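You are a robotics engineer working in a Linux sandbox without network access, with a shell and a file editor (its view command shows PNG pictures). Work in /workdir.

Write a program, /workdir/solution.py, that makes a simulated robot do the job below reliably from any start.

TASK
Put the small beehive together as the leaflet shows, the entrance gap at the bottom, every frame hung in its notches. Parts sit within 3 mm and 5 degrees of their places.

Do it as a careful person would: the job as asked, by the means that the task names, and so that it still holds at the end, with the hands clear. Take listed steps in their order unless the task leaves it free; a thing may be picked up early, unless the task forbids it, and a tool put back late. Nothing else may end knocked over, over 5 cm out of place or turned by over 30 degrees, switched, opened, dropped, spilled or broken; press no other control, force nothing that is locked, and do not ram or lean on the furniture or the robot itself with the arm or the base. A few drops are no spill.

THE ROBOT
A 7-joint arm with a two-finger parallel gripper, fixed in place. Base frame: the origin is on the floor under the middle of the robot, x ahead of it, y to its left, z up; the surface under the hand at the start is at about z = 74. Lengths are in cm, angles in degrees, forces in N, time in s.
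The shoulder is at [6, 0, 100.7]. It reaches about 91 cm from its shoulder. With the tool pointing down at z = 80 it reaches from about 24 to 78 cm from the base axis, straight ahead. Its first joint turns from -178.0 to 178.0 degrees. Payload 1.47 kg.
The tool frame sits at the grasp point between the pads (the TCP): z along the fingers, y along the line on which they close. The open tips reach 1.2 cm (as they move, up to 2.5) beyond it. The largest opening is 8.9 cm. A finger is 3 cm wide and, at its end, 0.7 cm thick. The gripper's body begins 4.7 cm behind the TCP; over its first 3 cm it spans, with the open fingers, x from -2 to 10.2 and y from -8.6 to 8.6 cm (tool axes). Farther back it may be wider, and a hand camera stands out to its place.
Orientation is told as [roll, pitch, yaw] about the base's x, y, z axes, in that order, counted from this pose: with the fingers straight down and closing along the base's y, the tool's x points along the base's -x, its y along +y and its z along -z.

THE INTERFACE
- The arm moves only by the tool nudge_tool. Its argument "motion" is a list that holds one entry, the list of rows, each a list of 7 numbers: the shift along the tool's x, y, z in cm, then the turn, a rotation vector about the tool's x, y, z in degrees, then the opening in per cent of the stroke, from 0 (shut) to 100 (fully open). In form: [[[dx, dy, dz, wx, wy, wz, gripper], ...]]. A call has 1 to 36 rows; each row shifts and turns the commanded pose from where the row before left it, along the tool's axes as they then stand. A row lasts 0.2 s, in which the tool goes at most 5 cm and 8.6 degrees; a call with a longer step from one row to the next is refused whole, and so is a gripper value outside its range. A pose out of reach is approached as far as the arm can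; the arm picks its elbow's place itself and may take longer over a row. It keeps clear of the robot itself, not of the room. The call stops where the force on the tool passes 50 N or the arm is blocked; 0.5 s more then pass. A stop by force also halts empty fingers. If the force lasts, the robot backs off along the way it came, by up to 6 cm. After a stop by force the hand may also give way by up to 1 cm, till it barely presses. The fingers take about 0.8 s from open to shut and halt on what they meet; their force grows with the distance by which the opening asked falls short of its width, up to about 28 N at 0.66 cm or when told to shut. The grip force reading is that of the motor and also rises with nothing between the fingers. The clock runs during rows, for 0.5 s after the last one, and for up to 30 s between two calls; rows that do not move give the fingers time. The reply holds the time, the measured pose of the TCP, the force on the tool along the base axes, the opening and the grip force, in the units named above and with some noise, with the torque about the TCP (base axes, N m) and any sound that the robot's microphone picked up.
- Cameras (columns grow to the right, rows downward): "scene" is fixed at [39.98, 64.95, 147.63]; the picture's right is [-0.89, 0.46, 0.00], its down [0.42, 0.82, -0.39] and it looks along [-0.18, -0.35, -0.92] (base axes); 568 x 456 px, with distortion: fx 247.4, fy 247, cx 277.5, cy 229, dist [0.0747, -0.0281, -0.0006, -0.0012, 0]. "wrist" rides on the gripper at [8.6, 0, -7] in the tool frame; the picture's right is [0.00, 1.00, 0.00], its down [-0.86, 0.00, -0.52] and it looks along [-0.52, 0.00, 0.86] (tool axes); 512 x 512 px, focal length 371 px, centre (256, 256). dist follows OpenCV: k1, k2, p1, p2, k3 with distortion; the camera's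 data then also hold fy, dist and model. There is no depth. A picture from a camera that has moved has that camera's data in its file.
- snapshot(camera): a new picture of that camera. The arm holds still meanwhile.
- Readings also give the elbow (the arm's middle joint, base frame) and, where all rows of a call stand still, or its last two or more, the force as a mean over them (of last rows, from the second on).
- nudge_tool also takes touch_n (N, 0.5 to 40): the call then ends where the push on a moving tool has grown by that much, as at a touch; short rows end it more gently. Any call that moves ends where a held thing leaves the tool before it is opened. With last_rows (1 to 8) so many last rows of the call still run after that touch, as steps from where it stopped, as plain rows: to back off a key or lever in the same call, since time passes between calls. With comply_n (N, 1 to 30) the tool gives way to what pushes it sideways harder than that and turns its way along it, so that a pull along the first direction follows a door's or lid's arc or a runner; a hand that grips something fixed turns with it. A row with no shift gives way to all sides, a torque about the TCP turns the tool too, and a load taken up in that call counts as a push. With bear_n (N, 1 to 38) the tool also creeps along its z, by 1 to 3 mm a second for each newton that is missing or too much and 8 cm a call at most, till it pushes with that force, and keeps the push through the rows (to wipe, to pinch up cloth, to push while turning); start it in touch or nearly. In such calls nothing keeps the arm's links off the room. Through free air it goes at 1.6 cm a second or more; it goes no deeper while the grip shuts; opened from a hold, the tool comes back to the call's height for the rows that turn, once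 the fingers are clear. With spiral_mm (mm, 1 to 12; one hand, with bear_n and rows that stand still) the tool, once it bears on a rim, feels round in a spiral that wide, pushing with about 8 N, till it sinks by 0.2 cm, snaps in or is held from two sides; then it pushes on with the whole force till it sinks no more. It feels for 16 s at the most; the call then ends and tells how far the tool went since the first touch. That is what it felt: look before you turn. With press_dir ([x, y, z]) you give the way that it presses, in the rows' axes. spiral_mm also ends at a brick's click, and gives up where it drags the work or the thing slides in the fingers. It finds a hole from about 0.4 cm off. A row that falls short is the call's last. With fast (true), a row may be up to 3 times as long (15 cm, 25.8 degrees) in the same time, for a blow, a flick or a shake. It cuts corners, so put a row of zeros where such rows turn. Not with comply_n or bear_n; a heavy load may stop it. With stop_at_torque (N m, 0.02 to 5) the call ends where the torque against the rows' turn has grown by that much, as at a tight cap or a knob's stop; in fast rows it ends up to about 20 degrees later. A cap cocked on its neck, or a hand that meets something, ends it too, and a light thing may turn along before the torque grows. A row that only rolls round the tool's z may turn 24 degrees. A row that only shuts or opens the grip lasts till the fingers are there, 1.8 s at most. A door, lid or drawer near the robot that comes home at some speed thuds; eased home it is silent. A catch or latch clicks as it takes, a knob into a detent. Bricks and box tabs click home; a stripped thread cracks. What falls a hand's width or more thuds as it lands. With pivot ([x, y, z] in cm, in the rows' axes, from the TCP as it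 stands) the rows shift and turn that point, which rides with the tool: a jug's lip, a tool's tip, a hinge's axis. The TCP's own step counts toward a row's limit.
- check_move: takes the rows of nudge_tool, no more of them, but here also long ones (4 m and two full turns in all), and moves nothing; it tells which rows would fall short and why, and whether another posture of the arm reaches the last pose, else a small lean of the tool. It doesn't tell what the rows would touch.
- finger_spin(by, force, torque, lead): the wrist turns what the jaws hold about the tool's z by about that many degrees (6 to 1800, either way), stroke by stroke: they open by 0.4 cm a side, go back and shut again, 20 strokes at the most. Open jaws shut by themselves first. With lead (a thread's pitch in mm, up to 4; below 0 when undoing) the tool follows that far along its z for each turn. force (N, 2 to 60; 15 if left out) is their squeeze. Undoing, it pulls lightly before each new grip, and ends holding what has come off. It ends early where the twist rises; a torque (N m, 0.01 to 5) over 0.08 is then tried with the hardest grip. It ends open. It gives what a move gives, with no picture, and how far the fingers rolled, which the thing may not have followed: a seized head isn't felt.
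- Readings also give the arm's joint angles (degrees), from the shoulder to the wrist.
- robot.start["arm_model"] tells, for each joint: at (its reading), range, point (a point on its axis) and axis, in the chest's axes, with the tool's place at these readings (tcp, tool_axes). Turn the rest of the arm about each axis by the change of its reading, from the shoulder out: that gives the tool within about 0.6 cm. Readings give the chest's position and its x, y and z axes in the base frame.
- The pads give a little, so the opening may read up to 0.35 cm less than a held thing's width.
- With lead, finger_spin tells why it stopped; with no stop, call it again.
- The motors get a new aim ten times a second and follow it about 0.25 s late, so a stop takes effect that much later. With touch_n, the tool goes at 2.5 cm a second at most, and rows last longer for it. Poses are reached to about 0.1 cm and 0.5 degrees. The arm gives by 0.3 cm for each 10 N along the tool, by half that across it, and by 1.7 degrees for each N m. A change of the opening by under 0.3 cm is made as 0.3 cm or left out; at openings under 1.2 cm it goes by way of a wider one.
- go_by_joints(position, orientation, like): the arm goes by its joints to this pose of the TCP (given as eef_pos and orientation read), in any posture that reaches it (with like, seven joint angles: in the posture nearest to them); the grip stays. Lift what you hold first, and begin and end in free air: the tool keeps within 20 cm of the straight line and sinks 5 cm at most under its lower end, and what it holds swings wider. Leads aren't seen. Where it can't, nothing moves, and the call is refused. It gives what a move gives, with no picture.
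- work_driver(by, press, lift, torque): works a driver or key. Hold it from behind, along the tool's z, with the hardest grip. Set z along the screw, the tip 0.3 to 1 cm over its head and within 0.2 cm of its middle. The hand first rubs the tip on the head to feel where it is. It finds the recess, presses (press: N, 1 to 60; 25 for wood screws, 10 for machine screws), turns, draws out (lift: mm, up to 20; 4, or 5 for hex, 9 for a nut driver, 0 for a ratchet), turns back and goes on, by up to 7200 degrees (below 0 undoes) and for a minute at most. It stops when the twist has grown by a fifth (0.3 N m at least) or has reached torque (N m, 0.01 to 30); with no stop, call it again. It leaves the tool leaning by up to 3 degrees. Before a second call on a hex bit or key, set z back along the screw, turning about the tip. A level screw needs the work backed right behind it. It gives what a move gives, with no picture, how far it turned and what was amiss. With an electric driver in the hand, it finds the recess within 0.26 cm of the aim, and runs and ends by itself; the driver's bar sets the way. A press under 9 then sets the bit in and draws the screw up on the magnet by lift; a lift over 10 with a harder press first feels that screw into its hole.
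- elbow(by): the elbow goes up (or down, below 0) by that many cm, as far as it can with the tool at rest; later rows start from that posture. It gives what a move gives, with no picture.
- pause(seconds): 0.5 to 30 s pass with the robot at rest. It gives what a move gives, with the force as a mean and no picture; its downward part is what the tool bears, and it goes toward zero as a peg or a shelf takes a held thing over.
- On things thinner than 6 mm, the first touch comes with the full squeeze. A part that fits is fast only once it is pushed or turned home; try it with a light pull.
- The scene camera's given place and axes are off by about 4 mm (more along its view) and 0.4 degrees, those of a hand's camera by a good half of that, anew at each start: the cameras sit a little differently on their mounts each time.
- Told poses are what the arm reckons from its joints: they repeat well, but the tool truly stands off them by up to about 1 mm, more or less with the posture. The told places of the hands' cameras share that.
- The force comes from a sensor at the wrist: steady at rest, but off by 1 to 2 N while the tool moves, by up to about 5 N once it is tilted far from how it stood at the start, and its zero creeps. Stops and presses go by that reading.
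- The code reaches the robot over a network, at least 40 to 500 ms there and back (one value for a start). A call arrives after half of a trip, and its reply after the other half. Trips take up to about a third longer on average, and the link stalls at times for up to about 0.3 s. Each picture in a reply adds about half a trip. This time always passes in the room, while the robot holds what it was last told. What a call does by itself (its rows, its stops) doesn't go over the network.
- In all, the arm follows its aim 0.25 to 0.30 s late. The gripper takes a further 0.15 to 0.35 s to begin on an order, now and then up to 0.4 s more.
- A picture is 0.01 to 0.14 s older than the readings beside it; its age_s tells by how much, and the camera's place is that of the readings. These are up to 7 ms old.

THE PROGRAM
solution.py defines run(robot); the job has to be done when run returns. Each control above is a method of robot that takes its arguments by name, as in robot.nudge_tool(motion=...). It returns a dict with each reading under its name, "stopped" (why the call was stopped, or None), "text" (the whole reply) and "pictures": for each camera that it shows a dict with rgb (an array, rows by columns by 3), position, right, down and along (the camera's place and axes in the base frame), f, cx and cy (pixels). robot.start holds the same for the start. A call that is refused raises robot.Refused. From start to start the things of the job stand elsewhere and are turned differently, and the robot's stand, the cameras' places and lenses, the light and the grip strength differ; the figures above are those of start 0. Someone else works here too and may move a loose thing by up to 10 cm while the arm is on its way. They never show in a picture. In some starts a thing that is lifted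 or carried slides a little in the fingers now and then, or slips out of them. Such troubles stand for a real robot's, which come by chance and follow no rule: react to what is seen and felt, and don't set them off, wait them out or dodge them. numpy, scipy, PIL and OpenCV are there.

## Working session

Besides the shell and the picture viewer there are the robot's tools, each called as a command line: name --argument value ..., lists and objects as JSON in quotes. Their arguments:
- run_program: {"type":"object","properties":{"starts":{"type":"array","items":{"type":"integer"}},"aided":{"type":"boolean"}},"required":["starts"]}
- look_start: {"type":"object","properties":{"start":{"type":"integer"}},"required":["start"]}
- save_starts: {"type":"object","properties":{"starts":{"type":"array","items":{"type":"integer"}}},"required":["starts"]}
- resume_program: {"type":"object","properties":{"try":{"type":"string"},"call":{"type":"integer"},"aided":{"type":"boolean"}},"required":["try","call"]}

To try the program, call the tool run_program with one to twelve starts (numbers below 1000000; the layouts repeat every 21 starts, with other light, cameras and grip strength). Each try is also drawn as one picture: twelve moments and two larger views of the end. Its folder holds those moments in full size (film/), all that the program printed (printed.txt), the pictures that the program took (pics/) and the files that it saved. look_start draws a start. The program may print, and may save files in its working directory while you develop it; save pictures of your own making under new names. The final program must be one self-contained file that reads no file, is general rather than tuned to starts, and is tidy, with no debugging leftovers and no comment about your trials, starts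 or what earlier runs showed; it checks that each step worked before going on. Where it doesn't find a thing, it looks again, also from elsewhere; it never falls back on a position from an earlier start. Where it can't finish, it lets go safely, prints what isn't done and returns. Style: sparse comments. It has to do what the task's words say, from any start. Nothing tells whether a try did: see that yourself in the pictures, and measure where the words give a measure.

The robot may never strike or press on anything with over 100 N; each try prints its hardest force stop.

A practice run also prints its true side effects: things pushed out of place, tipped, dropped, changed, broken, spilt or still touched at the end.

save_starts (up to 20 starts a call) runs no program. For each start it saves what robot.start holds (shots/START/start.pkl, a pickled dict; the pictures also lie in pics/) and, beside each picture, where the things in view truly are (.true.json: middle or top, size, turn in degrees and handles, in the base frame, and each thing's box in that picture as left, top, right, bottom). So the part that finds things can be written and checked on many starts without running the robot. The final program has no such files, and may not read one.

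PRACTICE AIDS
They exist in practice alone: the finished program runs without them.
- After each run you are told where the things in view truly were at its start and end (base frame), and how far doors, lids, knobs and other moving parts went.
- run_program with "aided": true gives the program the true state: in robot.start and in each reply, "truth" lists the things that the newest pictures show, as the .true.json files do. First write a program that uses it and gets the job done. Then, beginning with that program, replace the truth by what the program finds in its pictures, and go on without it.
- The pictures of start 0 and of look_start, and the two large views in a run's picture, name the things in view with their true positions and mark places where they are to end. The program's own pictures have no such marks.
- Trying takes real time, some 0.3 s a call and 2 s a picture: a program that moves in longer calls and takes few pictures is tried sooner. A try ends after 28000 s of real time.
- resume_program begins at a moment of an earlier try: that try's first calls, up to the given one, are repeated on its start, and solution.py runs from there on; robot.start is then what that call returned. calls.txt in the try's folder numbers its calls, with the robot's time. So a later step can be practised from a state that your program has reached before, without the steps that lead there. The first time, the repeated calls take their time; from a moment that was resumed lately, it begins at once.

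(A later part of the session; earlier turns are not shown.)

```bash
cd /workdir && cmp solution.py runs/039_start72/solution.py && echo "same file as tried"; grep -n "^import\|^from" solution.py; echo "-- comments"; grep -n "#" solution.py; echo "-- prints / io"; grep -n "print(\|open(\|imwrite\|imread\|np.load\|truth\|TODO\|debug\|practice" solution.py
```

```text
same file as tried
2:import collections
3:import contextlib
4:import functools
5:import itertools
6:import operator
7:from dataclasses import dataclass
9:import cv2
10:import numpy as np
11:from scipy.spatial import ConvexHull
12:from scipy.spatial.transform import Rotation
-- comments
19:# ---------------------------------------------------------------- poses
86:# ---------------------------------------------------------------- the things, as unions of painted solids
201:# ---------------------------------------------------------------- fitting shapes to the edges in pictures
467:# ---------------------------------------------------------------- finding things
550:# How each kind may rest: tilt, lift, and the height and paint of its most telling faces.
596:# ---------------------------------------------------------------- finding a thing that lies anyhow
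762:# ---------------------------------------------------------------- the arm
939:# ---------------------------------------------------------------- room for the hand, and grips
1042:# Further bars, only for a thing that has fallen over or into a corner.
1052:# The ways up in which a thing can stand; the hand turns it from each of these groups to the one before.
1265:# ---------------------------------------------------------------- the job
1376:    # moving
1398:    # looking
1599:    # handling
-- prints / io
566:def footprint(thing):
572:    prints = footprint(a), footprint(b)
1441:        corners = np.vstack([footprint(thing) for thing in self.things if thing.kind != 'leaflet'])
1891:                print(f'Looking again, since {trouble}.')
1913:        print(f'Stopped: {trouble}. Not put in place:', ', '.join(step.kind for step in builder.steps_left()))
1915:        print('The hive is put together.')
```

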